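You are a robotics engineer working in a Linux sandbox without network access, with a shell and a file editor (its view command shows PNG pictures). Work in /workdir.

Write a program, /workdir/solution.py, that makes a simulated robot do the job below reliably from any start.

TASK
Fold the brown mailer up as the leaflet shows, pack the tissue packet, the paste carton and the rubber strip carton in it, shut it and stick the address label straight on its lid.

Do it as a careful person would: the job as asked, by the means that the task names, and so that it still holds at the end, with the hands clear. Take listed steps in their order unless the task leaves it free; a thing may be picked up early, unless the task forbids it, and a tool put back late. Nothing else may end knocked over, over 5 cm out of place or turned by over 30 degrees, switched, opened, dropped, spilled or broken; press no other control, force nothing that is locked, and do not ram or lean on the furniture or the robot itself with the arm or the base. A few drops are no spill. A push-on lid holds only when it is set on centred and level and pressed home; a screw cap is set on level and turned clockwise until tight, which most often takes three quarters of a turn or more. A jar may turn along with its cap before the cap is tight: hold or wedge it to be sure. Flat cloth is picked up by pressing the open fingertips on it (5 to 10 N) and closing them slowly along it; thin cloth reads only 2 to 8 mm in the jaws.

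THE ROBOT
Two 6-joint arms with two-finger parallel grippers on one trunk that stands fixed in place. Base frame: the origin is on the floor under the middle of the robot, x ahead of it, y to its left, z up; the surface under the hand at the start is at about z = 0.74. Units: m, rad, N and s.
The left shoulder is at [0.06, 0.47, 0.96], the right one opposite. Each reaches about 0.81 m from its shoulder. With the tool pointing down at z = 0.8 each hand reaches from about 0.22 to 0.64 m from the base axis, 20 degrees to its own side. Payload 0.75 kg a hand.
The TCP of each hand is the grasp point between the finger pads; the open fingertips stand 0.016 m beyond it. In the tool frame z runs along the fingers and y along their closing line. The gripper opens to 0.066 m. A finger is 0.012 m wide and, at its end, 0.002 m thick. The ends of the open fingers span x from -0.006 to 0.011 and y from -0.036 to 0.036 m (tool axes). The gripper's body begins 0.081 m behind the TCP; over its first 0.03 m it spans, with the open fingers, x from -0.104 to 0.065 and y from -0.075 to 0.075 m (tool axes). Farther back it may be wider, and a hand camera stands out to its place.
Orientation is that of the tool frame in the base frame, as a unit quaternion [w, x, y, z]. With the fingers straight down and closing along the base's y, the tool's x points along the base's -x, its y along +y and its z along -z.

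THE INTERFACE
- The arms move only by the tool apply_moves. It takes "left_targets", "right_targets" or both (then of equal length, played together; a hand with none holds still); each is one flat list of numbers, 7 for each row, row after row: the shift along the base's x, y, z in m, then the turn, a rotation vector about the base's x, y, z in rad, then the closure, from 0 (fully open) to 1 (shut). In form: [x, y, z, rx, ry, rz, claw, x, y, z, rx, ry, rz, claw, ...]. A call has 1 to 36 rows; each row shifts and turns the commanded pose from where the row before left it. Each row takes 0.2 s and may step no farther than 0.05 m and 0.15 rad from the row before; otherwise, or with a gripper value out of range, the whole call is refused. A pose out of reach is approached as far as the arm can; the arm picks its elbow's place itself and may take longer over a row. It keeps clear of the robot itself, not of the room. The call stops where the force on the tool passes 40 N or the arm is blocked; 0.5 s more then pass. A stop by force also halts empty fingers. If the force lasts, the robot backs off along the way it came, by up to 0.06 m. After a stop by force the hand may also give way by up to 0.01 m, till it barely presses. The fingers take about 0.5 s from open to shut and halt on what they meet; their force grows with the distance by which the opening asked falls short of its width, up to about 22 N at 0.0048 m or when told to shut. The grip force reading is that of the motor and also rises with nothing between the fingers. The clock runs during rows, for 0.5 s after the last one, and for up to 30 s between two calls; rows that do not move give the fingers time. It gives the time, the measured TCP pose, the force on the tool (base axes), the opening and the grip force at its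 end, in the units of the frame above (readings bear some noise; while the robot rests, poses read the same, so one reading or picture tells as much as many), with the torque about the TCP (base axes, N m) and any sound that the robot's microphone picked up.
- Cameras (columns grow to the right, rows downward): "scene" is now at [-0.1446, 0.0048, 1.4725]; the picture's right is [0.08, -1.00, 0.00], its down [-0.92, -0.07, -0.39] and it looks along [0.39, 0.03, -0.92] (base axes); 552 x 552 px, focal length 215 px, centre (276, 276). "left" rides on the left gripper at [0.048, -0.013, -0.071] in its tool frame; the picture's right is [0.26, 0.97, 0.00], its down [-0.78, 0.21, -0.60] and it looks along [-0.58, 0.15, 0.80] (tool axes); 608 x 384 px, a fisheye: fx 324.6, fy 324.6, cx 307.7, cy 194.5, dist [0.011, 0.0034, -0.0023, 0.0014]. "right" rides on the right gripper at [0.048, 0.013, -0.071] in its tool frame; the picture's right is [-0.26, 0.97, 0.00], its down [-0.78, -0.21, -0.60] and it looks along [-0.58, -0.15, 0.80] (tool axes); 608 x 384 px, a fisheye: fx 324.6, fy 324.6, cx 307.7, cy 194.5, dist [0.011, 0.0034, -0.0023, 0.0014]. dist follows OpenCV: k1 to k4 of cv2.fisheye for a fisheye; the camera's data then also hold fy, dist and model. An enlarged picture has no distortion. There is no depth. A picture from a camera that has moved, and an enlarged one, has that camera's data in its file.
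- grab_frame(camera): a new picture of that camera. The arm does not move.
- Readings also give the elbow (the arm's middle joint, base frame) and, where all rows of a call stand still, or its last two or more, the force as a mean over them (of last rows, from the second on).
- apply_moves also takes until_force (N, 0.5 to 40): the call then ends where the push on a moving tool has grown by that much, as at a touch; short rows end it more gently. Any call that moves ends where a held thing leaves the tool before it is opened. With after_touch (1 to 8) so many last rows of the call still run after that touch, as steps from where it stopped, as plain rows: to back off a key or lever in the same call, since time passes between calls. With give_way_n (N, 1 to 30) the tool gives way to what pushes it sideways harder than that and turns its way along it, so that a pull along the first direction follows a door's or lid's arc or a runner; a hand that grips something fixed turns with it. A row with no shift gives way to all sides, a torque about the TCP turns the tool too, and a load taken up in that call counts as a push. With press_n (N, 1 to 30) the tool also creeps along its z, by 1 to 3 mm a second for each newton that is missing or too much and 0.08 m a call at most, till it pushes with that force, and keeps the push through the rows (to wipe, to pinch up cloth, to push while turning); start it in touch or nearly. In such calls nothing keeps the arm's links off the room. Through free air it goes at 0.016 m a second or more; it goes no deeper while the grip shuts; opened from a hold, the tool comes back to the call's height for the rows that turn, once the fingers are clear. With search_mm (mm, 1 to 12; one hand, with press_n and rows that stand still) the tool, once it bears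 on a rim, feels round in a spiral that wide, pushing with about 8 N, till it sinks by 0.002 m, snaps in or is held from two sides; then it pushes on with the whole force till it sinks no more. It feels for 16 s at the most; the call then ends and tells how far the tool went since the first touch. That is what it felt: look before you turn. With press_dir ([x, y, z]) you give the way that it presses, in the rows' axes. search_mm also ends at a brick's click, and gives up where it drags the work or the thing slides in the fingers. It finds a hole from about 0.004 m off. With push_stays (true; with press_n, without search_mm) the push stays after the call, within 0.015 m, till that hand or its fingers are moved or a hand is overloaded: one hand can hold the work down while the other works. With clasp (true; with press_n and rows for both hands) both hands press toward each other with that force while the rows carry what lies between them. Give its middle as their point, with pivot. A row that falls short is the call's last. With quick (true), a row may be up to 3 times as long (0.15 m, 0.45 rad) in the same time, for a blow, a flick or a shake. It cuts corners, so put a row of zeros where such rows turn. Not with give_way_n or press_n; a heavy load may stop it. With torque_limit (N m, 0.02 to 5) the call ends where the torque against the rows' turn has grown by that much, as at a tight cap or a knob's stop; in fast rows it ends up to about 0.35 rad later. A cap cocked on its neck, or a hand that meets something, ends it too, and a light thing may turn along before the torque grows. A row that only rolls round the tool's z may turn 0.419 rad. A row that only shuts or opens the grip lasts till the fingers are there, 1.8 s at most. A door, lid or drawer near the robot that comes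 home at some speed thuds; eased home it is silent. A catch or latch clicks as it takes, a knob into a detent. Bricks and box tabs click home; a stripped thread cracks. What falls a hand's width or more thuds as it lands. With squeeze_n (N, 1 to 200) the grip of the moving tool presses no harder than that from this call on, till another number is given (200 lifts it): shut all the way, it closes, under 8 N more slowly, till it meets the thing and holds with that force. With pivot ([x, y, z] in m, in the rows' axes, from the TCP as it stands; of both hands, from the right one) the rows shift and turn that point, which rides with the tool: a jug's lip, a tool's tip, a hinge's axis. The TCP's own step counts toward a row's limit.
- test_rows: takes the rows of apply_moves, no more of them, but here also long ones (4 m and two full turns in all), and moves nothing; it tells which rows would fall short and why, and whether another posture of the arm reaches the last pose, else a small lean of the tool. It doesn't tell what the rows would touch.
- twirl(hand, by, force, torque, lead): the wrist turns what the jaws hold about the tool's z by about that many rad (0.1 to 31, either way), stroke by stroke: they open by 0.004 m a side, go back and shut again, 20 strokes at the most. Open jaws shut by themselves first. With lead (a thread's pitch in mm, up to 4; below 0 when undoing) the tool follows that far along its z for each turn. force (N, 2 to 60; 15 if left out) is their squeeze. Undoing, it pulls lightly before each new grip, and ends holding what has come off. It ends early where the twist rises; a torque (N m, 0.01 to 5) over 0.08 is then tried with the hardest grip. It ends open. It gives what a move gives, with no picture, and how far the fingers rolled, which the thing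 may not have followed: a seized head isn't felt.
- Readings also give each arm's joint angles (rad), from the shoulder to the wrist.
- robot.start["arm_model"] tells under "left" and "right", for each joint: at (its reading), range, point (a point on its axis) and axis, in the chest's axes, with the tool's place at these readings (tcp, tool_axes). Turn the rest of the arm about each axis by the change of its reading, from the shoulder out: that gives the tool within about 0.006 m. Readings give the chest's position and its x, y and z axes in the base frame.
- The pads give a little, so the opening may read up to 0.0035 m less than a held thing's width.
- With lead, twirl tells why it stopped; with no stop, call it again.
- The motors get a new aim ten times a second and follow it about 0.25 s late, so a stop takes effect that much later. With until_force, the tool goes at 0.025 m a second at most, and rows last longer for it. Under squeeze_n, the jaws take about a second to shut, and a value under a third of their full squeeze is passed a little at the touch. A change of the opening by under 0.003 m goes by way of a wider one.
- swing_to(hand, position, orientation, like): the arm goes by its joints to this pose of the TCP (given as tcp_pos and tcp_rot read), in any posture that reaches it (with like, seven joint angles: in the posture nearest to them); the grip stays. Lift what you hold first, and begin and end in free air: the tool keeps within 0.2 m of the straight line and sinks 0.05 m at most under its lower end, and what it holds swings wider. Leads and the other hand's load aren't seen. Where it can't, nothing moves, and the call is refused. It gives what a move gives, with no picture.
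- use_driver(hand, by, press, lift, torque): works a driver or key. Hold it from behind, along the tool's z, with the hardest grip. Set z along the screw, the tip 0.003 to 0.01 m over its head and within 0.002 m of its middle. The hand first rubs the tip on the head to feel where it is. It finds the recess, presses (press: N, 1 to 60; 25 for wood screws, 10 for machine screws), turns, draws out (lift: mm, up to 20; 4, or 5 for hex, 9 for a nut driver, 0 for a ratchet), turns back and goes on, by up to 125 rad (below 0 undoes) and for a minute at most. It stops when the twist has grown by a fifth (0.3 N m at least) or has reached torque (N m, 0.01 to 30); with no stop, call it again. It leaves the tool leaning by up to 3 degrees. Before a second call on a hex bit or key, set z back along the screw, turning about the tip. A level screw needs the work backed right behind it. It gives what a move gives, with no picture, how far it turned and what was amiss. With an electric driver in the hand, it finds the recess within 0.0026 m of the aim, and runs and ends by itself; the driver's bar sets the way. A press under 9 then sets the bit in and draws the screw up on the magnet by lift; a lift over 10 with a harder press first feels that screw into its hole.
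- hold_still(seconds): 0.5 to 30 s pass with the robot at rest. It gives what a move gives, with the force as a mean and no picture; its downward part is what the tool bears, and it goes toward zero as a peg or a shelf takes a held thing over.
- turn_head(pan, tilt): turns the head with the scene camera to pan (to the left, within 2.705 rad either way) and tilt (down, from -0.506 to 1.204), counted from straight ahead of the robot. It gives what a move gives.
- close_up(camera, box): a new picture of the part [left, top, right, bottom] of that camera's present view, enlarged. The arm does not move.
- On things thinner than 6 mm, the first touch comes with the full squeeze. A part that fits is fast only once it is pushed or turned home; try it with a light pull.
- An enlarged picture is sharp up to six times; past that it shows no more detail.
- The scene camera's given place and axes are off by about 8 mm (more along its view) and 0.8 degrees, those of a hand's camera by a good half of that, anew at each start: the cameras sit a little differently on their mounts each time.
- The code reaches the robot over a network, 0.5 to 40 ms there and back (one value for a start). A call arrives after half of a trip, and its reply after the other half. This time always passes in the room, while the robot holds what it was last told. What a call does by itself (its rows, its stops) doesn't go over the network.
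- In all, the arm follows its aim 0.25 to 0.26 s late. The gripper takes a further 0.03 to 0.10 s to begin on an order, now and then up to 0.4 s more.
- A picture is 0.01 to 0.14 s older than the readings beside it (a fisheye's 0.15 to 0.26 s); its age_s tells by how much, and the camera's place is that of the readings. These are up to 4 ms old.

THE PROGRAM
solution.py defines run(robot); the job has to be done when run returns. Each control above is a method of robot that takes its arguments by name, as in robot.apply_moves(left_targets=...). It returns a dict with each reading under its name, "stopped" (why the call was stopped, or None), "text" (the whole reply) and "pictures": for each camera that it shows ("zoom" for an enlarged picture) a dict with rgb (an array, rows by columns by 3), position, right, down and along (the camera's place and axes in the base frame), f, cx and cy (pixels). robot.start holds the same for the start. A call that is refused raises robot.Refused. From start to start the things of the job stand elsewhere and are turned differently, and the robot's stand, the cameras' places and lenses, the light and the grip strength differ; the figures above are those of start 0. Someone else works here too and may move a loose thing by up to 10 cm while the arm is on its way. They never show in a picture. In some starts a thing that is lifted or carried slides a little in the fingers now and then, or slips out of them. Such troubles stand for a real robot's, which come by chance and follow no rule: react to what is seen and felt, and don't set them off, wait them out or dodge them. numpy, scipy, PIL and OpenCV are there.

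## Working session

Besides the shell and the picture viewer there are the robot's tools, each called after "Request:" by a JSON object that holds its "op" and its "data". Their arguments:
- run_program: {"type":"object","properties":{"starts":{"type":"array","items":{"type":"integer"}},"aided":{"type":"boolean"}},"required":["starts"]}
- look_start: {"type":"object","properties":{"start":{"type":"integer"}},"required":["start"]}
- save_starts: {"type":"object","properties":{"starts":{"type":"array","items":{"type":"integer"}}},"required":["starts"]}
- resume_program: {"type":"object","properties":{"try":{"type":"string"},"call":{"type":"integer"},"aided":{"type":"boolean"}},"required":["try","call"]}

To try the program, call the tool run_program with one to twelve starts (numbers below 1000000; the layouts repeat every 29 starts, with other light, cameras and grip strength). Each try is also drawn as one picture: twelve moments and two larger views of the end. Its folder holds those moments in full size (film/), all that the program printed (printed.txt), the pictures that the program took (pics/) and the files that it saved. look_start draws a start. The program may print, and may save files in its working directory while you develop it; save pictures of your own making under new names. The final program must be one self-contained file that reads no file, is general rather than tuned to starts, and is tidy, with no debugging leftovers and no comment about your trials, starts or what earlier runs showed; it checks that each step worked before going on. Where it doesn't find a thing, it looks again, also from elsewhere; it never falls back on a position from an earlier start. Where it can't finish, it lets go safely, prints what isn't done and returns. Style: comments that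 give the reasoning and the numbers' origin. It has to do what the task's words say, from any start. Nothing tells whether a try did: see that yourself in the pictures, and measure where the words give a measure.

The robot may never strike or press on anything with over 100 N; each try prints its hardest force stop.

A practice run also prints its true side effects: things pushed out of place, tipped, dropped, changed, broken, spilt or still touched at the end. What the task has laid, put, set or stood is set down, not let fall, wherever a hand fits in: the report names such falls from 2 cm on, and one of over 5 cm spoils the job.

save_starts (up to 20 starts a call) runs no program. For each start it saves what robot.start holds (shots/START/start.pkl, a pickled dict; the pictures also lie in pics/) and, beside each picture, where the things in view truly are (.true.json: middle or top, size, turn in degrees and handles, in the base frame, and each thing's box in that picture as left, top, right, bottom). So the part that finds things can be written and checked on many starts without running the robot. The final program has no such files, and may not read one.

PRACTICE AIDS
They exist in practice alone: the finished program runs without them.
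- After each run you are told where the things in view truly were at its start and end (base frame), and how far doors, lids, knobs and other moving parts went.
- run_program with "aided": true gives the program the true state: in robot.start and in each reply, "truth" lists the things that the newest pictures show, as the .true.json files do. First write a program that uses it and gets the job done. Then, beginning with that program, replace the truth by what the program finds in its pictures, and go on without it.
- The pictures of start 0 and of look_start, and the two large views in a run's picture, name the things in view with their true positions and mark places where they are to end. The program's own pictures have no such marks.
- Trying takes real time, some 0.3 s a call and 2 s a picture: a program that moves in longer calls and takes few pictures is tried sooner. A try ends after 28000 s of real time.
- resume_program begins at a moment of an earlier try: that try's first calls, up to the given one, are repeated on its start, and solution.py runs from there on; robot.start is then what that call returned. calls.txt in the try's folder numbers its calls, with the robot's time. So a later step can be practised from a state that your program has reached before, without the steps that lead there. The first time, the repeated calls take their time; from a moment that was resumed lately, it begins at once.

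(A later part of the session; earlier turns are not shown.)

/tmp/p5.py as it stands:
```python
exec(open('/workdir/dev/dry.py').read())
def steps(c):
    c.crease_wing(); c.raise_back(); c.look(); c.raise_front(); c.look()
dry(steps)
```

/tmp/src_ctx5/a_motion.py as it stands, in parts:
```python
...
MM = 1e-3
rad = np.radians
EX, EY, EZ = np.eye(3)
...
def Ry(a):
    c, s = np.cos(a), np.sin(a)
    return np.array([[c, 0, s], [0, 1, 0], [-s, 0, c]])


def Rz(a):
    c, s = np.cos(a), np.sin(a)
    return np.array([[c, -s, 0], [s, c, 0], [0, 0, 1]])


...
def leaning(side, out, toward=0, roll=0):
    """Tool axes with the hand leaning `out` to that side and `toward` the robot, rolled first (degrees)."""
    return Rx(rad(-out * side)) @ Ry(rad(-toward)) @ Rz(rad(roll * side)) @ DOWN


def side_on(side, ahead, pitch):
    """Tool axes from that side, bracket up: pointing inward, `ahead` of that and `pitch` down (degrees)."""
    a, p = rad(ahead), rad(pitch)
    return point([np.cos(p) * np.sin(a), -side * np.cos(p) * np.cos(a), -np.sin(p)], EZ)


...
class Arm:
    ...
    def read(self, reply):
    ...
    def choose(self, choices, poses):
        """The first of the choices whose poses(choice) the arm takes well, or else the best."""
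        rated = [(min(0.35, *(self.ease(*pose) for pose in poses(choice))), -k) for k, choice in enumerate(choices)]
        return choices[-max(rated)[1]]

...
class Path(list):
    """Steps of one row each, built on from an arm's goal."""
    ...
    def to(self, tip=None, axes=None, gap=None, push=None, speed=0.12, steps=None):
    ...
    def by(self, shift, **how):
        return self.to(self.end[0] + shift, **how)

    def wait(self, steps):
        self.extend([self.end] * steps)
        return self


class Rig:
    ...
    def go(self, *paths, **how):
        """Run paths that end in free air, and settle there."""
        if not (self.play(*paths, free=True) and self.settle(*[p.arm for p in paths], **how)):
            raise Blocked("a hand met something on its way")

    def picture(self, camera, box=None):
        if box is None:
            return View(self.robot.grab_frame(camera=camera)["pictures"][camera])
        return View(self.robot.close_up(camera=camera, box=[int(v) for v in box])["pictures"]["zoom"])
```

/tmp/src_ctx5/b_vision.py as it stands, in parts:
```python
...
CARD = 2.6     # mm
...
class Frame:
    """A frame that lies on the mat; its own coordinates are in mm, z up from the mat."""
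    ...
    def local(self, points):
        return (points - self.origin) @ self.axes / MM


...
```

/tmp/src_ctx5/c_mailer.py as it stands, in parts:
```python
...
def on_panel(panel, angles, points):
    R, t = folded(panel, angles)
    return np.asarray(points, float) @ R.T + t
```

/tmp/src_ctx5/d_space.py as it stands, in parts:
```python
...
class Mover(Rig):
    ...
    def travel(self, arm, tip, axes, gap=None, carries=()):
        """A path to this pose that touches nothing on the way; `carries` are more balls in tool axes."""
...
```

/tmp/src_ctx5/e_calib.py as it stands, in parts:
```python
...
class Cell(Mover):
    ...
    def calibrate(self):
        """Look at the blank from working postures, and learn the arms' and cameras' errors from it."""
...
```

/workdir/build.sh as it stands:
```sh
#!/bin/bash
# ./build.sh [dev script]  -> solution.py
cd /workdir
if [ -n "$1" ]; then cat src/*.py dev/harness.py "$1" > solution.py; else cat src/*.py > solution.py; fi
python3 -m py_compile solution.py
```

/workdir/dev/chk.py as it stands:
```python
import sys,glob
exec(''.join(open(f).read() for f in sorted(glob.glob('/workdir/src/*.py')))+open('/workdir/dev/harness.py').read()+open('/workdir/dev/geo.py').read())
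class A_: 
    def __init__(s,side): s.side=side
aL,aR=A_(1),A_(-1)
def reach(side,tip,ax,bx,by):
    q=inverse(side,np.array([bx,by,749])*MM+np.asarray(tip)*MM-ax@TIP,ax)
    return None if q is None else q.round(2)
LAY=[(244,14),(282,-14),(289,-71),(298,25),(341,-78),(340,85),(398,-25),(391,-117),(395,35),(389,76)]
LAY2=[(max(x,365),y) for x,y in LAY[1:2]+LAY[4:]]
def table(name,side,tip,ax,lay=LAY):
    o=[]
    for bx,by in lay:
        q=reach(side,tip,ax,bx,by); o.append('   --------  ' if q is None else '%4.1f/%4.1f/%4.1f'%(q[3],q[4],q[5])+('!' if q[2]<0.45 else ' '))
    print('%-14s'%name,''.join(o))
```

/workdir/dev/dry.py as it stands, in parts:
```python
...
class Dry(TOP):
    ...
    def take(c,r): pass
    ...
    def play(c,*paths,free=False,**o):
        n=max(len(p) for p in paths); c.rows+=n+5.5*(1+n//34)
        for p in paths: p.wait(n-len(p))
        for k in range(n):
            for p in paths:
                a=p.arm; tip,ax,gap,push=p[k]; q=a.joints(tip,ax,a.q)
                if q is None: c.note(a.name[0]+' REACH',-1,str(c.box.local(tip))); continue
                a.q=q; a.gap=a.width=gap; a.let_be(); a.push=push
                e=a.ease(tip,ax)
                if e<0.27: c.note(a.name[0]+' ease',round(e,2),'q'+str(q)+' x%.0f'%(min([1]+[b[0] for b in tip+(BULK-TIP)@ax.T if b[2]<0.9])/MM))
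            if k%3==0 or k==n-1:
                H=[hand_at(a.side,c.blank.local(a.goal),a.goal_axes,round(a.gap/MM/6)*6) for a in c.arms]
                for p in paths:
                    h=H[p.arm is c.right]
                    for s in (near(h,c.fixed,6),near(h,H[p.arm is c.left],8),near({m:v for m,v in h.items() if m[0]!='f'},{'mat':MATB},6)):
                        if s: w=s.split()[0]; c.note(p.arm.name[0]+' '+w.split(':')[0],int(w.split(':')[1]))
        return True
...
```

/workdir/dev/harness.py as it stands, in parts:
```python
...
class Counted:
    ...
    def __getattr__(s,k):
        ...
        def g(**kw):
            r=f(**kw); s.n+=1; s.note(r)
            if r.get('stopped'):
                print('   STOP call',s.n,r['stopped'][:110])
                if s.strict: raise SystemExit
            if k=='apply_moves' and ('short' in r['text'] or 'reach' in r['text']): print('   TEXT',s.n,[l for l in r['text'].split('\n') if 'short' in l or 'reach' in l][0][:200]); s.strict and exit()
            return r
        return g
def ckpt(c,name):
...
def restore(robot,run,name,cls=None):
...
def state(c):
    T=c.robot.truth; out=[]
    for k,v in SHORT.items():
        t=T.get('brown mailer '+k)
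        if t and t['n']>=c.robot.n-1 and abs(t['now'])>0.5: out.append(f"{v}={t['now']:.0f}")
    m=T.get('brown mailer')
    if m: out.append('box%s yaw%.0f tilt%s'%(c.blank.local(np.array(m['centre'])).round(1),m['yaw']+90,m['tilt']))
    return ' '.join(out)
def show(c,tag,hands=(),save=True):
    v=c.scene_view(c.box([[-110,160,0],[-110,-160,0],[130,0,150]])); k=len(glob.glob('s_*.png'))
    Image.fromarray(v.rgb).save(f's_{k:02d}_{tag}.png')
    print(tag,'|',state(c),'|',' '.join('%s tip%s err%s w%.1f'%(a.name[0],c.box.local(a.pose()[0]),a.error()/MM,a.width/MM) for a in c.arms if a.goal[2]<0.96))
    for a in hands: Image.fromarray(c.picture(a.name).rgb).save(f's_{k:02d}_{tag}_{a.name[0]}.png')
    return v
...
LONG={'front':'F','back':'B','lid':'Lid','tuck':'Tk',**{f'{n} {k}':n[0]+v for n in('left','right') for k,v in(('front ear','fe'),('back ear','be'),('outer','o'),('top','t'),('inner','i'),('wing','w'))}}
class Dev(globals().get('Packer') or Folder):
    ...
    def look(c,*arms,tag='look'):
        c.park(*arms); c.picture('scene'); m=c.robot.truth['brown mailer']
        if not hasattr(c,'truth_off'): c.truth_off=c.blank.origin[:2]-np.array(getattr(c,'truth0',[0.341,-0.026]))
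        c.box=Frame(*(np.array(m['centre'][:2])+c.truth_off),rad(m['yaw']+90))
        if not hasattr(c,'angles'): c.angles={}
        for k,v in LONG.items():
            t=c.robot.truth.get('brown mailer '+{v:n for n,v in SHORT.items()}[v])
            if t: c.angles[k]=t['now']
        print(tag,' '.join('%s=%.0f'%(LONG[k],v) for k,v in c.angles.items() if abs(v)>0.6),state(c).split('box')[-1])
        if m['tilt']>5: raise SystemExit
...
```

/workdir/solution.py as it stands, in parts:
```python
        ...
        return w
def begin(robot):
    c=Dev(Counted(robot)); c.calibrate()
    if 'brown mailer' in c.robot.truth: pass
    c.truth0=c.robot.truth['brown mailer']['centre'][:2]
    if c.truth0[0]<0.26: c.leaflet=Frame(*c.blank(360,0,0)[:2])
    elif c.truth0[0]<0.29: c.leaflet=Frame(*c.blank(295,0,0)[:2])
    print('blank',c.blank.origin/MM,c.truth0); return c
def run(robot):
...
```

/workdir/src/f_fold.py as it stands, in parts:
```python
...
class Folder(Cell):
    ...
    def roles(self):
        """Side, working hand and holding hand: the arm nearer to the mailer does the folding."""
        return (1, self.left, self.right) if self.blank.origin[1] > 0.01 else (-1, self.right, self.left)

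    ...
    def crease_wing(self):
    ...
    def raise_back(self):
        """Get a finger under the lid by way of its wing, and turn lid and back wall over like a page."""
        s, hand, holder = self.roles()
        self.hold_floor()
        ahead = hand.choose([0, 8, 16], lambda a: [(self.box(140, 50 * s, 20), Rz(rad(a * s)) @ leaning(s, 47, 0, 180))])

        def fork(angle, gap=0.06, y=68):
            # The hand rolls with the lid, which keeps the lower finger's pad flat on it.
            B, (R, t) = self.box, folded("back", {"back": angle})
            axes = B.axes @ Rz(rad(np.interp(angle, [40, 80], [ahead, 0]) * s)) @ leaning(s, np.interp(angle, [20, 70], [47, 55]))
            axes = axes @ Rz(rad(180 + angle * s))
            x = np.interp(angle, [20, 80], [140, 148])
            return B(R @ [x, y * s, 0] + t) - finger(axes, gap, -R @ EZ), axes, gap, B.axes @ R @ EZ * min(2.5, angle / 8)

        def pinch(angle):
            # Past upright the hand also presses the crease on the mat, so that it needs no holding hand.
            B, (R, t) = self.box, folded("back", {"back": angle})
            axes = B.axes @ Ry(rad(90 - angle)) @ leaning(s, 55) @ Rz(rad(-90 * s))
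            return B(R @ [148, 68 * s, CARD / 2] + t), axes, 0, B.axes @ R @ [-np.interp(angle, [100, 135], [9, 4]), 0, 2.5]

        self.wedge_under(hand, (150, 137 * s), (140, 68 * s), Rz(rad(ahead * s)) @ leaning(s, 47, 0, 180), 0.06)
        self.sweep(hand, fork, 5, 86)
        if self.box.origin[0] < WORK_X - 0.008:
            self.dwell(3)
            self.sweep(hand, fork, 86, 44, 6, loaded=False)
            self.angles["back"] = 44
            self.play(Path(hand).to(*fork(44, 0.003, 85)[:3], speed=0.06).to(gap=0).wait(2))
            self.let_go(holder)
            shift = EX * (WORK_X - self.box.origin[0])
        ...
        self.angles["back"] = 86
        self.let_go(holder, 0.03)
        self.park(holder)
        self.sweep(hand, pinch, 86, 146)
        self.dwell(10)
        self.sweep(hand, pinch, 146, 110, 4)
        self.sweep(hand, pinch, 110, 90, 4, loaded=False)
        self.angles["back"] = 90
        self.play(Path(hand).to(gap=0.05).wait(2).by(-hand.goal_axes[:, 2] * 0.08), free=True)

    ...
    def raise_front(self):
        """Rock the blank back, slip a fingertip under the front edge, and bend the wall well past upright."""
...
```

```bash
cd /workdir && python3 - <<'E'
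s=open('src/f_fold.py').read()
s=s.replace("ahead = hand.choose([0, 8, 16], lambda a: [(self.box(140, 50 * s, 20), Rz(rad(a * s)) @ leaning(s, 47, 0, 180))])",
"ahead = hand.choose([0, 8, 16, 24], lambda a: [(self.box(150, y * s, 20), Rz(rad(a * s)) @ leaning(s, 47, 0, 180))\n                                                       for y in (48, 120)])")
s=s.replace("np.interp(angle, [20, 70], [47, 55])","np.interp(angle, [20, 80], [47, 68])").replace("[20, 80], [140, 148]","[20, 80], [140, 170]")
s=s.replace("leaning(s, 55) @ Rz(rad(-90 * s))","leaning(s, 68) @ Rz(rad(-90 * s))").replace("R @ [148, 68 * s, CARD / 2]","R @ [170, 68 * s, CARD / 2]").replace("[100, 135], [9, 4]), 0, 2.5]","[100, 135], [7, 3]), 0, 2]")
s=s.replace("Rz(rad(ahead * s)) @ leaning(s, 47, 0, 180), 0.06)","Rz(rad(ahead * s)) @ leaning(s, 47, 0, 180), 0.06)")
open('src/f_fold.py','w').write(s)
E
sed -i 's/if e<0.27: c.note/if e<0.33: c.note/' dev/dry.py
timeout 900 python3 /tmp/p5.py
```

```text
0 188s crease_flat_panel:956 l rail/rail=7 ; crease_flat_panel:964 l rail/rail=7 
7 192s crease_flat_panel:956 r rail/rail=7 ; crease_flat_panel:964 r rail/rail=7 ; raise_back:1050 r d405/feeder=1 
17 180s catch_edge:929 r ease=0.32 q[ 0.7  0.6  1.9 -0.3  0.3  0.9] x378; catch_edge:931 r ease=0.32 q[ 0.7  0.6  1.9 -0.3  0.3  0.9] x378; raise_back:1050 r d405/feeder=1 
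18 186s wedge_under:971 l ease=0.29 q[-0.1  0.5  1.6 -0.9  1.2 -2.9] x1000
1 179s raise_back:1050 r d405/feeder=1 
10 186s wedge_under:971 l ease=0.3 q[ 0.   0.6  1.4 -0.9  1.3 -2.9] x1000
13 190s crease_flat_panel:956 r rail/rail=7 ; crease_flat_panel:964 r rail/rail=7 ; raise_back:1050 r d405/feeder=1 
2 155s wedge_under:971 r ease=0.28 q[0.3 0.8 1.3 1.  1.  2.9] x431; wedge_under:972 r ease=0.33 q[0.3 0.9 1.3 1.  0.9 2.8] x430; wedge_under:974 r ease=0.26 q[0.4 0.9 1.2 1.  0.9 2.9] x424; wedge_under:974 r REACH=-1 [143.3 -70.5  21.9]; raise_back:1027 r ease=0.28 q[0.5 0.9 1.2 1.  0.9 2.9] x415
14 148s crease_wing:995 l ease=0.28 q[-0.7  1.1  0.9 -0.8  0.5  1.1] x429; crease_wing:999 l ease=0.28 q[-0.7  1.1  0.9 -0.8  0.5  1.1] x429
23 156s wedge_under:971 l ease=0.31 q[-0.3  0.8  1.4 -1.   1.  -2.8] x428; wedge_under:974 l ease=0.25 q[-0.4  0.9  1.2 -1.1  0.9 -2.9] x418; wedge_under:974 l REACH=-1 [140.6  51.4  21.9]; raise_back:1027 l ease=0.32 q[-0.5  0.9  1.3 -1.   0.9 -2.8] x412
27 155s 
```

```bash
cd /workdir && python3 - <<'E'
s=open('src/f_fold.py').read()
s=s.replace("""        ahead = hand.choose([0, 8, 16, 24], lambda a: [(self.box(150, y * s, 20), Rz(rad(a * s)) @ leaning(s, 47, 0, 180))
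                                                       for y in (48, 120)])""","""        slant = lambda ahead, out, roll: Rz(rad(ahead * s)) @ leaning(s, out) @ Rz(rad(180 + max(roll, 14) * s))
        ahead = hand.choose([0, 8, 16], lambda a: [(self.box(150, y * s, 20), slant(a, 47, 0)) for y in (48, 120)])""")
s=s.replace("""            axes = B.axes @ Rz(rad(np.interp(angle, [40, 80], [ahead, 0]) * s)) @ leaning(s, np.interp(angle, [20, 80], [47, 68]))
            axes = axes @ Rz(rad(180 + angle * s))
""","""            axes = B.axes @ slant(np.interp(angle, [40, 80], [ahead, 0]), np.interp(angle, [20, 80], [47, 68]), angle)
""")
s=s.replace("B.axes @ Ry(rad(90 - angle)) @ leaning(s, 68) @ Rz(rad(-90 * s))","B.axes @ Ry(rad(90 - angle)) @ slant(0, 68, 90)")
s=s.replace("Rz(rad(ahead * s)) @ leaning(s, 47, 0, 180), 0.06)","slant(ahead, 47, 0), 0.06)")
s=s.replace(".wait(2).by(-hand.goal_axes[:, 2] * 0.08), free=True)",".wait(2).by([0, 0.055 * s, 0.06]), free=True)")
open('src/f_fold.py','w').write(s)
E
timeout 900 python3 /tmp/p5.py
cat > dev/e6.py <<'E'
def run(robot):
    c=begin(robot); ckpt(c,'cal'); c.talk=1
    s,h,_=c.roles()
    for k in range(3):
        c.talk=0; c.crease_wing(); c.look(h,tag='wing'); c.talk=1
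        if c.angles.get(h.name+' wing',0)>10: break
    ckpt(c,'wing')
    c.raise_back(); c.look(tag='back'); ckpt(c,'back')
    c.raise_front(); c.look(tag='walls'); show(c,'walls'); ckpt(c,'walls')
E
python3 - <<'E'
s=open('/workdir/dev/harness.py').read()
s+='''def begin(robot):
    c=Dev(Counted(robot)); c.calibrate()
    c.truth0=c.robot.truth['brown mailer']['centre'][:2]
    if c.truth0[0]<0.26: c.leaflet=Frame(*c.blank(360,0,0)[:2])
    elif c.truth0[0]<0.29: c.leaflet=Frame(*c.blank(295,0,0)[:2])
    print('blank',c.blank.origin/MM,c.truth0); return c
'''
s=s.replace("print('   TEXT',s.n,[l for l in r['text'].split('\\n') if 'short' in l or 'reach' in l][0][:200]); s.strict and exit()","print('   TEXT',s.n,[l for l in r['text'].split('\\n') if 'short' in l or 'reach' in l][0][:200])")
open('/workdir/dev/harness.py','w').write(s)
E
./build.sh dev/e6.py
```

```text
0 187s crease_flat_panel:956 l rail/rail=7 ; crease_flat_panel:964 l rail/rail=7 
7 193s crease_flat_panel:956 r rail/rail=7 ; crease_flat_panel:964 r rail/rail=7 
17 180s catch_edge:929 r ease=0.32 q[ 0.7  0.6  1.9 -0.3  0.3  0.9] x378; catch_edge:931 r ease=0.32 q[ 0.7  0.6  1.9 -0.3  0.3  0.9] x378
18 185s 
1 179s 
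10 185s 
13 189s crease_flat_panel:956 r rail/rail=7 ; crease_flat_panel:964 r rail/rail=7 
2 155s 
14 148s crease_wing:995 l ease=0.28 q[-0.7  1.1  0.9 -0.8  0.5  1.1] x429; crease_wing:999 l ease=0.28 q[-0.7  1.1  0.9 -0.8  0.5  1.1] x429
23 156s 
27 154s 
```

Request:
{"op": "run_program", "data": {"starts": [13,27,14], "aided": true}}

```text
start 13: the program ran to its end; ended at 301 s after 121 calls; force stops 0; side effects: none; picture: runs/054_start13/film.png
truly, at the start (base frame, m): brown mailer middle [0.341, -0.026, 0.75], turned -90.0 degrees; tissue packet middle [0.413, 0.273, 0.757], turned 120.0 degrees; brown mailer inside top [0.345, -0.026, 0.752], turned -90.0 degrees; paste carton middle [0.302, 0.379, 0.758], turned -155.0 degrees; rubber strip carton middle [0.531, 0.151, 0.757], turned -98.0 degrees; address label middle [0.411, -0.346, 0.824], turned -90.0 degrees; brown mailer right outer wall middle [0.34, -0.148, 0.75], turned to 0.0 degrees (shut 90.0, open 0.0); brown mailer right back ear middle [0.415, -0.137, 0.75], turned to 0.0 degrees (shut 90.0, open 0.0); brown mailer right wall top middle [0.339, -0.181, 0.75], turned to -0.0 degrees (shut 90.0, open 0.0); brown mailer right front ear middle [0.265, -0.136, 0.75], turned to -0.0 degrees (shut 90.0, open 0.0); brown mailer back wall middle [0.417, -0.026, 0.75], turned to -0.0 degrees (shut 90.0, open 0.0); brown mailer front wall middle [0.264, -0.025, 0.75], turned to 0.0 degrees (shut 90.0, open 0.0); packing board middle [0.413, -0.026, 0.744], turned -90.0 degrees; brown mailer right inner wall middle [0.339, -0.212, 0.75], turned to -0.0 degrees (shut 90.0, open 0.0); brown mailer left inner wall middle [0.342, 0.16, 0.75], turned to -0.0 degrees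 (shut 90.0, open 0.0); brown mailer left wall top middle [0.342, 0.129, 0.75], turned to -0.0 degrees (shut 90.0, open 0.0)
truly, at the end (base frame, m): brown mailer middle [0.381, -0.027, 0.75], turned -92.0 degrees; tissue packet middle [0.413, 0.273, 0.757], turned 120.0 degrees; brown mailer inside top [0.385, -0.027, 0.752], turned -92.0 degrees; paste carton middle [0.302, 0.379, 0.758], turned -155.0 degrees; rubber strip carton middle [0.531, 0.151, 0.757], turned -98.0 degrees; address label middle [0.411, -0.346, 0.824], turned -90.0 degrees; label feeder middle [0.471, -0.347, 0.786], turned -90.0 degrees; bare wing panel middle [0.389, -0.645, 0.753], turned 90.0 degrees; brown mailer right inner wall middle [0.374, -0.213, 0.751], turned to -0.0 degrees (shut 90.0, open 0.0); brown mailer right wall top middle [0.375, -0.182, 0.751], turned to -0.0 degrees (shut 90.0, open 0.0); brown mailer right lid wing middle [0.443, -0.132, 0.853], turned to 12.5 degrees (shut 90.0, open 0.0); brown mailer right front ear middle [0.302, -0.134, 0.751], turned to 0.1 degrees (shut 90.0, open 0.0); brown mailer right outer wall middle [0.376, -0.15, 0.751], turned to 0.0 degrees (shut 90.0, open 0.0); brown mailer left inner wall middle [0.389, 0.159, 0.751], turned to 0.1 degrees (shut 90.0, open 0.0); bare tail panel middle [0.39, -0.72, 0.753], turned -90.0 degrees; brown mailer right back ear middle [0.431, -0.14, 0.777], turned to -1.2 degrees (shut 90.0, open 0.0)
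truly, parts that move: brown mailer right outer wall turns from 90 (shut) to 0 (open) degrees: 0 at the start, 0 to 0.2 on the way, 0 at the end; brown mailer right back ear turns from 90 (shut) to 0 (open) degrees: 0 at the start, -13.2 to 0.1 on the way, -1.2 at the end; brown mailer right wall top turns from 90 (shut) to 0 (open) degrees: -0 at the start, -0 to -0 on the way, -0 at the end; brown mailer right front ear turns from 90 (shut) to 0 (open) degrees: -0 at the start, -0 to 0.1 on the way, 0.1 at the end; brown mailer back wall turns from 90 (shut) to 0 (open) degrees: -0 at the start, -0 to 142.5 on the way, 77.1 at the end; brown mailer front wall turns from 90 (shut) to 0 (open) degrees: 0 at the start, 0 to 0.1 on the way, 0.1 at the end; brown mailer right inner wall turns from 90 (shut) to 0 (open) degrees: -0 at the start, -0 to -0 on the way, -0 at the end; brown mailer left inner wall turns from 90 (shut) to 0 (open) degrees: -0 at the start, -0 to 0.1 on the way, 0.1 at the end
blank [343.9 -31.  749. ] [0.341, -0.026]
CKPT cal call 35 t=50.3
wing rw=15 [-3.  5.  2.] yaw0 tilt0
CKPT wing call 59 t=99.4
    route left 3 0.0s
     l [-10.9  58.3   5.7] F[  1.2  -1.8 -10.6] box[-3.  5.  1.] yaw0 tilt0
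    route right 4 0.0s
     r [ 143.9 -116.2   22.6] F[-1.3 -1.4 -2.7] rw=15 box[-3.  5.  1.] yaw0 tilt0
     r [132.4 -47.6  23.6] F[ 0.   4.3 -2.8] B=8 Lid=4 rw=37 box[-3.  5.  1.] yaw0 tilt0
     r [ 24.4 -65.4 124.4] F[ 3.3  5.  -2.3] B=85 Lid=6 rw=18 box[-2.  6.  1.] yaw0 tilt0
     r [101.9 -55.2  90.6] F[ 0.9  0.4 -1. ] B=47 Lid=1 rw=18 box[-2.  5.  1.] yaw0 tilt0
     r [115.7 -76.3  73.3] F[ 4.3 -1.7 -0.6] B=47 Lid=-1 rw=18 box[-4.  4.  1.] yaw-1 tilt0
     r [166.6 -84.2  76.3] F[ 2.2  1.6 -0.3] B=42 Lid=1 lfe=2 lo=2 rw=19 box[47.1  1.8  6. ] yaw-5 tilt3
     r [105.9 -55.7  87.3] F[1.2 1.6 0.3] B=43 Lid=1 lfe=1 rw=18 box[43.   7.8  2. ] yaw-4 tilt0
look rw=18 B=43 Lid=1 lfe=1 lw=1 [43.   7.8  3. ] yaw-4 tilt1
     l [-10.1  57.6   6.1] F[-1.7  3.1 -9.9] Lid=1 lfe=1 lo=1 rw=18 box[43.   8.8  1. ] yaw-4 tilt0
     r [ 22.8 -65.2 124.5] F[ 4.1  5.  -2.9] B=86 Lid=4 lfe=1 lo=1 rw=18 box[43.   8.8  1. ] yaw-4 tilt0
     r [ 53.1 -64.7 124. ] F[ 1.6  1.8 -9.8] B=87 lfe=1 lo=1 rw=5 box[43.   7.8  1. ] yaw-4 tilt0
     r [-54.  -64.5  72.2] F[ 6.   1.5 -8.6] B=140 Lid=9 rbe=-7 rw=8 box[41.   8.7  1. ] yaw-3 tilt0
     r [  0.8 -64.  115. ] F[ 5.2  1.4 -9.5] B=113 Lid=-2 rbe=-1 rw=6 box[41.   8.7  1. ] yaw-3 tilt0
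     r [ 45.3 -66.9 124.3] F[ 5.4  4.8 -3.1] B=89 rbe=-1 rw=7 box[37.   4.7  2. ] yaw-2 tilt0
back rw=12 B=84 lfe=1 lo=1 lw=1 rbe=-1 [37.   4.7  1. ] yaw-2 tilt0
CKPT back call 98 t=226.1
    route left 3 0.0s
     l [ 70.   60.3 118.5] F[-2.1  1.4 -0.8] B=77 lfe=1 lbe=-1 lw=1 box[37.   4.7  1. ] yaw-2 tilt0
     r [-68.3  -0.9  14.9] F[-0.8 -1.1  0.9] B=77 lfe=1 lbe=-1 lw=1 box[37.   4.7  1. ] yaw-2 tilt0
    route left 4 0.0s
     l [10.5 82.8  4.5] F[ -1.9   1.5 -10.8] B=77 lfe=1 lbe=-1 lw=1 box[37.   4.7  1. ] yaw-2 tilt0
     r [ 3.  -8.7 22.1] F[0.9 1.1 0.5] B=77 lfe=1 lbe=-1 lw=1 box[37.   4.7  1. ] yaw-2 tilt0
     r [-29.1  -1.3  60.9] F[-1.1 -0.8  0.7] B=77 lfe=1 lbe=-1 lw=1 box[37.   4.7  1. ] yaw-2 tilt0
walls rw=12 B=77 lfe=1 lbe=-1 lw=1 rbe=-1 [37.   4.7  1. ] yaw-2 tilt0
walls | rbe=-1 rw=12 box[37.   4.7  1. ] yaw-2 tilt0 | 
CKPT walls call 121 t=301.4

start 27: the program ran to its end; ended at 244 s after 104 calls; force stops 0; side effects: none; picture: runs/054_start27/film.png
truly, at the start (base frame, m): brown mailer middle [0.389, 0.076, 0.75], turned -90.0 degrees; tissue packet middle [0.604, 0.388, 0.757], turned 16.0 degrees; brown mailer inside top [0.393, 0.076, 0.752], turned -90.0 degrees; paste carton middle [0.347, 0.349, 0.758], turned 10.0 degrees; rubber strip carton middle [0.355, 0.432, 0.757], turned 22.0 degrees; address label middle [0.464, -0.243, 0.824], turned -90.0 degrees; brown mailer right front ear middle [0.315, -0.035, 0.75], turned to -0.0 degrees (shut 90.0, open 0.0); brown mailer right outer wall middle [0.39, -0.046, 0.75], turned to 0.0 degrees (shut 90.0, open 0.0); brown mailer right wall top middle [0.391, -0.079, 0.75], turned to -0.0 degrees (shut 90.0, open 0.0); brown mailer right inner wall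 middle [0.391, -0.11, 0.75], turned to -0.0 degrees (shut 90.0, open 0.0); brown mailer right back ear middle [0.465, -0.034, 0.75], turned to 0.0 degrees (shut 90.0, open 0.0); brown mailer front wall middle [0.313, 0.076, 0.75], turned to 0.0 degrees (shut 90.0, open 0.0); brown mailer left inner wall middle [0.388, 0.263, 0.75], turned to -0.0 degrees (shut 90.0, open 0.0); brown mailer back wall middle [0.466, 0.077, 0.75], turned to -0.0 degrees (shut 90.0, open 0.0); packing board middle [0.461, 0.077, 0.744], turned -90.0 degrees; brown mailer left wall top middle [0.388, 0.231, 0.75], turned to -0.0 degrees (shut 90.0, open 0.0)
truly, at the end (base frame, m): brown mailer middle [0.393, 0.077, 0.75], turned -91.0 degrees; tissue packet middle [0.604, 0.388, 0.757], turned 16.0 degrees; brown mailer inside top [0.397, 0.077, 0.752], turned -91.0 degrees; paste carton middle [0.347, 0.349, 0.758], turned 10.0 degrees; rubber strip carton middle [0.355, 0.432, 0.757], turned 22.0 degrees; address label middle [0.464, -0.243, 0.824], turned -90.0 degrees; bare wing panel middle [0.439, -0.545, 0.753], turned 90.0 degrees; brown mailer left inner wall middle [0.395, 0.264, 0.751], turned to 0.0 degrees (shut 90.0, open 0.0); brown mailer left wall top middle [0.395, 0.232, 0.751], turned to 0.0 degrees (shut 90.0, open 0.0); brown mailer left front ear middle [0.32, 0.189, 0.751], turned to 0.2 degrees (shut 90.0, open 0.0); bare tail panel middle [0.44, -0.62, 0.753], turned -90.0 degrees; brown mailer left lid wing middle [0.461, 0.179, 0.853], turned to 13.6 degrees (shut 90.0, open 0.0); brown mailer left outer wall middle [0.395, 0.2, 0.751], turned to 0.2 degrees (shut 90.0, open 0.0); brown mailer left back ear middle [0.449, 0.187, 0.777], turned to -1.2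 degrees (shut 90.0, open 0.0); label feeder middle [0.525, -0.243, 0.786], turned -90.0 degrees; bare wing panel middle [0.439, -0.7, 0.753], turned -90.0 degrees
truly, parts that move: brown mailer right front ear turns from 90 (shut) to 0 (open) degrees: -0 at the start, -0 to 0.3 on the way, 0.2 at the end; brown mailer right outer wall turns from 90 (shut) to 0 (open) degrees: 0 at the start, 0 to 0.3 on the way, 0.1 at the end; brown mailer right wall top turns from 90 (shut) to 0 (open) degrees: -0 at the start, -0 to -0 on the way, 0 at the end; brown mailer right inner wall turns from 90 (shut) to 0 (open) degrees: -0 at the start, -0 to -0 on the way, -0 at the end; brown mailer right back ear turns from 90 (shut) to 0 (open) degrees: 0 at the start, -1.2 to 0.3 on the way, -1.2 at the end; brown mailer front wall turns from 90 (shut) to 0 (open) degrees: 0 at the start, 0 to 0.1 on the way, 0 at the end; brown mailer left inner wall turns from 90 (shut) to 0 (open) degrees: -0 at the start, -0 to -0 on the way, 0 at the end; brown mailer back wall turns from 90 (shut) to 0 (open) degrees: -0 at the start, -0 to 143.1 on the way, 76.4 at the end
blank [398.8  71.7 749. ] [0.389, 0.076]
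CKPT cal call 35 t=46.3
wing lw=18 [-8.8  3.4  2. ] yaw0 tilt0
CKPT wing call 58 t=93.7
    route right 3 0.0s
     r [ -9.7 -58.5   6.2] F[ -0.9  -1.  -10.9] box[-8.8  3.4  1. ] yaw0 tilt0
     l [143.7 117.2  22.8] F[-2.5  1.6 -2.1] lw=18 box[-8.8  3.4  1. ] yaw0 tilt0
     l [131.6  49.   23.4] F[-1.6 -3.1 -1.5] B=7 Lid=3 lw=38 box[-8.8  3.4  1. ] yaw0 tilt0
     l [ 24.8  67.6 124.8] F[-1.2 -0.8  1.7] B=84 Lid=6 lw=20 box[-8.8  3.4  1. ] yaw0 tilt0
     l [ 54.   67.4 125.9] F[-2.5  0.8 -6.4] B=86 Lid=1 lw=7 box[-8.8  3.4  1. ] yaw0 tilt0
     l [-57.3  67.9  71. ] F[ 3.1 -1.8 -3.2] B=140 Lid=10 lbe=-7 lw=6 box[-8.8  3.4  1. ] yaw0 tilt0
     l [  3.1  68.6 117.9] F[ 1.3 -1.3 -5.5] B=111 Lid=-1 lbe=-1 lw=7 box[-8.8  4.4  1. ] yaw0 tilt0
     l [ 47.3  68.9 125.8] F[-0.5 -0.1  0.9] B=90 lbe=-1 lw=6 box[-7.8  4.4  2. ] yaw0 tilt0
back lw=14 B=84 lbe=-1 rw=1 [-7.8  4.4  1. ] yaw0 tilt0
CKPT back call 82 t=171.5
    route right 3 0.0s
     r [ 70.3 -58.7 117.9] F[-0.1  0.1 -0.5] B=77 rbe=-1 rw=1 box[-7.8  4.4  1. ] yaw0 tilt0
     l [-68.1   0.8  15.4] F[ 0.4 -1.  -1.6] B=76 rbe=-1 rw=1 box[-5.7  6.4  1. ] yaw-1 tilt0
    route right 4 0.0s
     r [ 11.2 -80.8   6.1] F[ -0.8  -0.8 -10.8] B=76 rbe=-1 rw=1 box[-5.8  5.4  1. ] yaw-1 tilt0
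     l [ 3.4  6.3 23.9] F[ 0.3 -1.1 -1.1] B=76 rbe=-1 rw=1 box[-5.8  5.4  1. ] yaw-1 tilt0
     l [-29.9   1.5  61.9] F[ 1.2 -1.8 -2. ] B=76 rbe=-1 rw=1 box[-5.8  5.4  1. ] yaw-1 tilt0
walls lw=14 B=76 lbe=-1 rbe=-1 rw=1 [-5.8  5.4  1. ] yaw-1 tilt0
walls | lbe=-1 lw=14 box[-5.8  5.4  1. ] yaw-1 tilt0 | 
CKPT walls call 104 t=244.3

start 14: the program ran to its end; ended at 253 s after 104 calls; force stops 0; side effects: none; picture: runs/054_start14/film.png
truly, at the start (base frame, m): brown mailer middle [0.391, -0.117, 0.75], turned -90.0 degrees; tissue packet middle [0.559, 0.278, 0.757], turned 71.0 degrees; brown mailer inside top [0.395, -0.117, 0.752], turned -90.0 degrees; paste carton middle [0.428, 0.303, 0.758], turned -174.0 degrees; rubber strip carton middle [0.442, 0.24, 0.757], turned 36.0 degrees; address label middle [0.461, -0.437, 0.824], turned -90.0 degrees; brown mailer front wall middle [0.314, -0.116, 0.75], turned to 0.0 degrees (shut 90.0, open 0.0); brown mailer right front ear middle [0.315, -0.227, 0.75], turned to -0.0 degrees (shut 90.0, open 0.0); brown mailer right outer wall middle [0.39, -0.239, 0.75], turned to 0.0 degrees (shut 90.0, open 0.0); brown mailer left front ear middle [0.316, -0.006, 0.75], turned to -0.0 degrees (shut 90.0, open 0.0); brown mailer left inner wall middle [0.392, 0.069, 0.75], turned to -0.0 degrees (shut 90.0, open 0.0); brown mailer back wall middle [0.467, -0.117, 0.75], turned to -0.0 degrees (shut 90.0, open 0.0); packing board middle [0.463, -0.117, 0.744], turned -90.0 degrees; brown mailer right wall top middle [0.39, -0.272, 0.75], turned to -0.0 degrees (shut 90.0, open 0.0); brown mailer left wall top middle [0.392, 0.038, 0.75], turned to -0.0 degrees (shut 90.0, open 0.0);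 brown mailer left outer wall middle [0.391, 0.006, 0.75], turned to 0.0 degrees (shut 90.0, open 0.0)
truly, at the end (base frame, m): brown mailer middle [0.393, -0.118, 0.75], turned -88.0 degrees; tissue packet middle [0.559, 0.278, 0.757], turned 71.0 degrees; brown mailer inside top [0.397, -0.118, 0.752], turned -88.0 degrees; paste carton middle [0.428, 0.303, 0.758], turned -174.0 degrees; rubber strip carton middle [0.442, 0.24, 0.757], turned 36.0 degrees; address label middle [0.461, -0.437, 0.824], turned -90.0 degrees; brown mailer right inner wall middle [0.399, -0.304, 0.751], turned to -0.0 degrees (shut 90.0, open 0.0); brown mailer right wall top middle [0.398, -0.273, 0.751], turned to -0.0 degrees (shut 90.0, open 0.0); brown mailer right front ear middle [0.322, -0.231, 0.751], turned to 0.1 degrees (shut 90.0, open 0.0); brown mailer right lid wing middle [0.461, -0.218, 0.853], turned to 13.5 degrees (shut 90.0, open 0.0); label feeder middle [0.521, -0.438, 0.786], turned -90.0 degrees; brown mailer right outer wall middle [0.397, -0.24, 0.751], turned to 0.1 degrees (shut 90.0, open 0.0); brown mailer right back ear middle [0.451, -0.227, 0.777], turned to -1.2 degrees (shut 90.0, open 0.0); brown mailer tuck flap middle [0.477, -0.115, 0.922], turned to 0.1 degrees (shut 90.0, open 0.0); brown mailer front wall middle [0.317, -0.12, 0.751], turned to 0.1 degrees (shut 90.0, open 0.0); brown mailer lid middle [0.463, -0.116, 0.852], turned to 0.3 degrees (shut 90.0, open 0.0)
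truly, parts that move: brown mailer front wall turns from 90 (shut) to 0 (open) degrees: 0 at the start, 0 to 0.1 on the way, 0.1 at the end; brown mailer right front ear turns from 90 (shut) to 0 (open) degrees: -0 at the start, -0 to 0.2 on the way, 0.1 at the end; brown mailer right outer wall turns from 90 (shut) to 0 (open) degrees: 0 at the start, 0 to 0.2 on the way, 0.1 at the end; brown mailer left front ear turns from 90 (shut) to 0 (open) degrees: -0 at the start, -0 to 0.8 on the way, 0.7 at the end; brown mailer left inner wall turns from 90 (shut) to 0 (open) degrees: -0 at the start, -0 to -0 on the way, -0 at the end; brown mailer back wall turns from 90 (shut) to 0 (open) degrees: -0 at the start, -0 to 142.9 on the way, 77.8 at the end; brown mailer right wall top turns from 90 (shut) to 0 (open) degrees: -0 at the start, -0 to -0 on the way, -0 at the end; brown mailer left wall top turns from 90 (shut) to 0 (open) degrees: -0 at the start, -0 to -0 on the way, 0 at the end
blank [ 396.2 -117.6  749. ] [0.391, -0.117]
CKPT cal call 35 t=48.7
wing rw=16 [-4.2  0.5  2. ] yaw1 tilt0
CKPT wing call 57 t=95.3
    route left 3 0.0s
     l [-10.4  58.1   3. ] F[-0.7  1.5 -9.7] box[-4.2  0.5  1. ] yaw1 tilt0
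    route right 4 0.0s
     r [ 144.1 -116.8   22.5] F[-2.9 -1.7 -1.4] rw=16 box[-4.2  0.5  1. ] yaw1 tilt0
     r [134.  -50.9  22.5] F[-2.1  4.2 -1.3] B=7 Lid=3 rw=38 box[-3.2  0.5  1. ] yaw1 tilt0
     r [ 23.9 -66.4 123. ] F[-2.  -1.1  1.4] B=86 Lid=6 lfe=1 lo=1 rw=18 box[-3.2  0.5  1. ] yaw2 tilt0
     r [ 54.6 -66.6 125.1] F[-1.8 -0.6 -7.5] B=87 lfe=1 lo=1 rw=6 box[-3.2  0.5  1. ] yaw1 tilt0
     r [-54.5 -68.4  69.9] F[ 3.3  2.8 -4.8] B=140 Lid=9 rbe=-7 rw=7 box[-4.2  0.5  1. ] yaw2 tilt0
     r [  3.6 -67.2 116.3] F[ 2.4  1.2 -7. ] B=112 Lid=-1 rbe=-1 rw=6 box[-4.2  0.5  1. ] yaw2 tilt0
     r [ 47.9 -67.5 125.2] F[-0.2 -0.4  0.1] B=90 rbe=-1 rw=7 box[-3.2 -0.5  2. ] yaw2 tilt0
back rw=14 B=84 lfe=1 lo=1 lw=1 rbe=-1 [-3.2 -0.5  1. ] yaw2 tilt0
CKPT back call 82 t=178.8
    route left 3 0.0s
     l [ 70.6  60.2 118.7] F[-0.7  1.2  1.1] B=78 lfe=1 lbe=-1 lw=1 box[-3.2 -0.5  1. ] yaw2 tilt0
     r [-67.8  -0.1  15.6] F[ 1.   0.7 -0.4] B=78 lfe=1 lbe=-1 lw=1 box[-3.2 -0.5  1. ] yaw2 tilt0
    route left 4 0.0s
     l [ 9.2 83.1  3.1] F[  1.6  -3.  -10.9] B=78 lfe=1 lbe=-1 lw=1 box[-3.2 -0.5  1. ] yaw2 tilt0
     r [ 1.8 -5.2 26.1] F[ 2.7  2.2 -1.9] B=78 lfe=1 lbe=-1 lw=1 box[-3.2 -0.5  1. ] yaw2 tilt0
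     r [-28.5   0.8  61.6] F[-1.1 -0.5 -0.7] B=78 lfe=1 lbe=-1 lw=1 box[-3.2 -0.5  1. ] yaw2 tilt0
walls rw=14 B=78 lfe=1 lbe=-1 lw=1 rbe=-1 [-3.2 -0.5  1. ] yaw2 tilt0
walls | rbe=-1 rw=14 box[-3.2 -0.5  1. ] yaw2 tilt0 | 
CKPT walls call 104 t=252.6
```

```bash
cd /workdir && cat > dev/e1.py <<'E'
def run(robot):
    c=restore(robot,'054_start14','back',Dev)
    T=lambda k:(c.robot.truth['brown mailer '+k]['now'],c.robot.truth['brown mailer '+k]['n'])
    for k in range(6):
        c.picture('scene'); print(c.robot.t,T('back wall'),T('lid'),T('right lid wing')); c.take(c.robot.hold_still(seconds=2+3*k))
    c.look(); B=c.box; arm=c.left
    lid=on_panel('lid',c.angles,[165,60,CARD]); axes=B.axes@side_on(1,45,35)
    c.go(c.travel(arm,B(lid-EX*25),axes,0).to(B(lid-EX*8)))
    for d in (0,6,12,18,24,30,12,-10):
        c.play(Path(arm).to(B(lid+EX*d),speed=0.025)); print(d,T('back wall'),T('lid'),state(c))
E
./build.sh dev/e1.py
```

```text
(no output)
```

Request:
{"op": "resume_program", "data": {"try": "054_start14", "call": 82, "aided": true}}

```text
start 14: the program crashed; ended at 179 s after 1 calls; force stops 0; side effects: none; picture: runs/055_start14/film.png
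truly, at the start (base frame, m): brown mailer middle [0.391, -0.117, 0.75], turned -90.0 degrees; tissue packet middle [0.559, 0.278, 0.757], turned 71.0 degrees; brown mailer inside top [0.395, -0.117, 0.752], turned -90.0 degrees; paste carton middle [0.428, 0.303, 0.758], turned -174.0 degrees; rubber strip carton middle [0.442, 0.24, 0.757], turned 36.0 degrees; address label middle [0.461, -0.437, 0.824], turned -90.0 degrees; brown mailer front wall middle [0.314, -0.116, 0.75], turned to 0.0 degrees (shut 90.0, open 0.0); brown mailer right front ear middle [0.315, -0.227, 0.75], turned to -0.0 degrees (shut 90.0, open 0.0); brown mailer right outer wall middle [0.39, -0.239, 0.75], turned to 0.0 degrees (shut 90.0, open 0.0); brown mailer left front ear middle [0.316, -0.006, 0.75], turned to -0.0 degrees (shut 90.0, open 0.0); brown mailer left inner wall middle [0.392, 0.069, 0.75], turned to -0.0 degrees (shut 90.0, open 0.0); brown mailer back wall middle [0.467, -0.117, 0.75], turned to -0.0 degrees (shut 90.0, open 0.0); packing board middle [0.463, -0.117, 0.744], turned -90.0 degrees; brown mailer right wall top middle [0.39, -0.272, 0.75], turned to -0.0 degrees (shut 90.0, open 0.0); brown mailer left wall top middle [0.392, 0.038, 0.75], turned to -0.0 degrees (shut 90.0, open 0.0); brown mailer left outer wall middle [0.391, 0.006, 0.75], turned to 0.0 degrees (shut 90.0, open 0.0)
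truly, at the end (base frame, m): brown mailer middle [0.393, -0.118, 0.75], turned -88.0 degrees; tissue packet middle [0.559, 0.278, 0.757], turned 71.0 degrees; brown mailer inside top [0.397, -0.118, 0.752], turned -88.0 degrees; paste carton middle [0.428, 0.303, 0.758], turned -174.0 degrees; rubber strip carton middle [0.442, 0.24, 0.757], turned 36.0 degrees; address label middle [0.461, -0.437, 0.824], turned -90.0 degrees; brown mailer right inner wall middle [0.399, -0.304, 0.751], turned to -0.0 degrees (shut 90.0, open 0.0); brown mailer right lid wing middle [0.45, -0.218, 0.854], turned to 13.5 degrees (shut 90.0, open 0.0); brown mailer right wall top middle [0.398, -0.273, 0.751], turned to -0.0 degrees (shut 90.0, open 0.0); brown mailer right front ear middle [0.322, -0.231, 0.751], turned to 0.2 degrees (shut 90.0, open 0.0); label feeder middle [0.521, -0.438, 0.786], turned -90.0 degrees; brown mailer right outer wall middle [0.397, -0.24, 0.751], turned to 0.2 degrees (shut 90.0, open 0.0); brown mailer right back ear middle [0.448, -0.227, 0.778], turned to -1.3 degrees (shut 90.0, open 0.0); brown mailer tuck flap middle [0.458, -0.116, 0.925], turned to 0.1 degrees (shut 90.0, open 0.0); brown mailer lid middle [0.451, -0.116, 0.854], turned to 0.3 degrees (shut 90.0, open 0.0); brown mailer front wall middle [0.317, -0.12, 0.751], turned to 0.1 degrees (shut 90.0, open 0.0)
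truly, parts that move: brown mailer front wall turns from 90 (shut) to 0 (open) degrees: 0 at the start, 0 to 0.1 on the way, 0.1 at the end; brown mailer right front ear turns from 90 (shut) to 0 (open) degrees: -0 at the start, -0 to 0.2 on the way, 0.2 at the end; brown mailer right outer wall turns from 90 (shut) to 0 (open) degrees: 0 at the start, 0 to 0.2 on the way, 0.2 at the end; brown mailer left front ear turns from 90 (shut) to 0 (open) degrees: -0 at the start, -0 to 0.8 on the way, 0.8 at the end; brown mailer left inner wall turns from 90 (shut) to 0 (open) degrees: -0 at the start, -0 to -0 on the way, -0 at the end; brown mailer back wall turns from 90 (shut) to 0 (open) degrees: -0 at the start, -0 to 142.9 on the way, 83.9 at the end; brown mailer right wall top turns from 90 (shut) to 0 (open) degrees: -0 at the start, -0 to -0 on the way, -0 at the end; brown mailer left wall top turns from 90 (shut) to 0 (open) degrees: -0 at the start, -0 to -0 on the way, -0 at the end
Traceback (most recent call last):
  File "solution.py", line 1193, in run
    c.picture('scene'); print(c.robot.t,T('back wall'),T('lid'),T('right lid wing')); c.take(c.robot.hold_still(seconds=2+3*k))
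                                        ~^^^^^^^^^^^^^
  File "solution.py", line 1191, in <lambda>
    T=lambda k:(c.robot.truth['brown mailer '+k]['now'],c.robot.truth['brown mailer '+k]['n'])
                ~~~~~~~~~~~~~^^^^^^^^^^^^^^^^^^^
KeyError: 'brown mailer back wall'
```

```bash
cd /workdir && cat >> dev/harness.py <<'E'
def backang(c):
    """Back wall's angle from where lid, wings or tuck are (the wall itself is often hidden from the truth list)."""
    T=c.robot.truth; m=T['brown mailer']; F=Frame(*m['centre'][:2],rad(m['yaw']+90))
    t=T.get('brown mailer back wall')
    if t and t['n']>=c.robot.n-1: return t['now']
    L=T.get('brown mailer lid',{}).get('now',0)
    for k,r in(('lid',45.7),('tuck flap',118),('right lid wing',45.5),('left lid wing',45.5)):
        t=T.get('brown mailer '+k)
        if t and t['n']>=c.robot.n-1:
            p=F.local(np.array(t['centre'])); return np.degrees(np.arctan2(p[2]-1.3,p[0]-47.5)-np.arctan2(r*np.sin(rad(L)),58+r*np.cos(rad(L))))
    return np.nan
E
python3 - <<'E'
s=open('/workdir/dev/harness.py').read()
s=s.replace("        print(tag,' '.join('%s=%.0f'%(LONG[k],v)","        if np.isfinite(backang(c)): c.angles['back']=backang(c)\n        print(tag,' '.join('%s=%.0f'%(LONG[k],v)")
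open('/workdir/dev/harness.py','w').write(s)
E
sed -i "s/T('back wall'),T('lid'),T('right lid wing')/backang(c)/; s/T('back wall'),T('lid'),state/backang(c),state/" dev/e1.py; ./build.sh dev/e1.py
```

```text
(no output)
```

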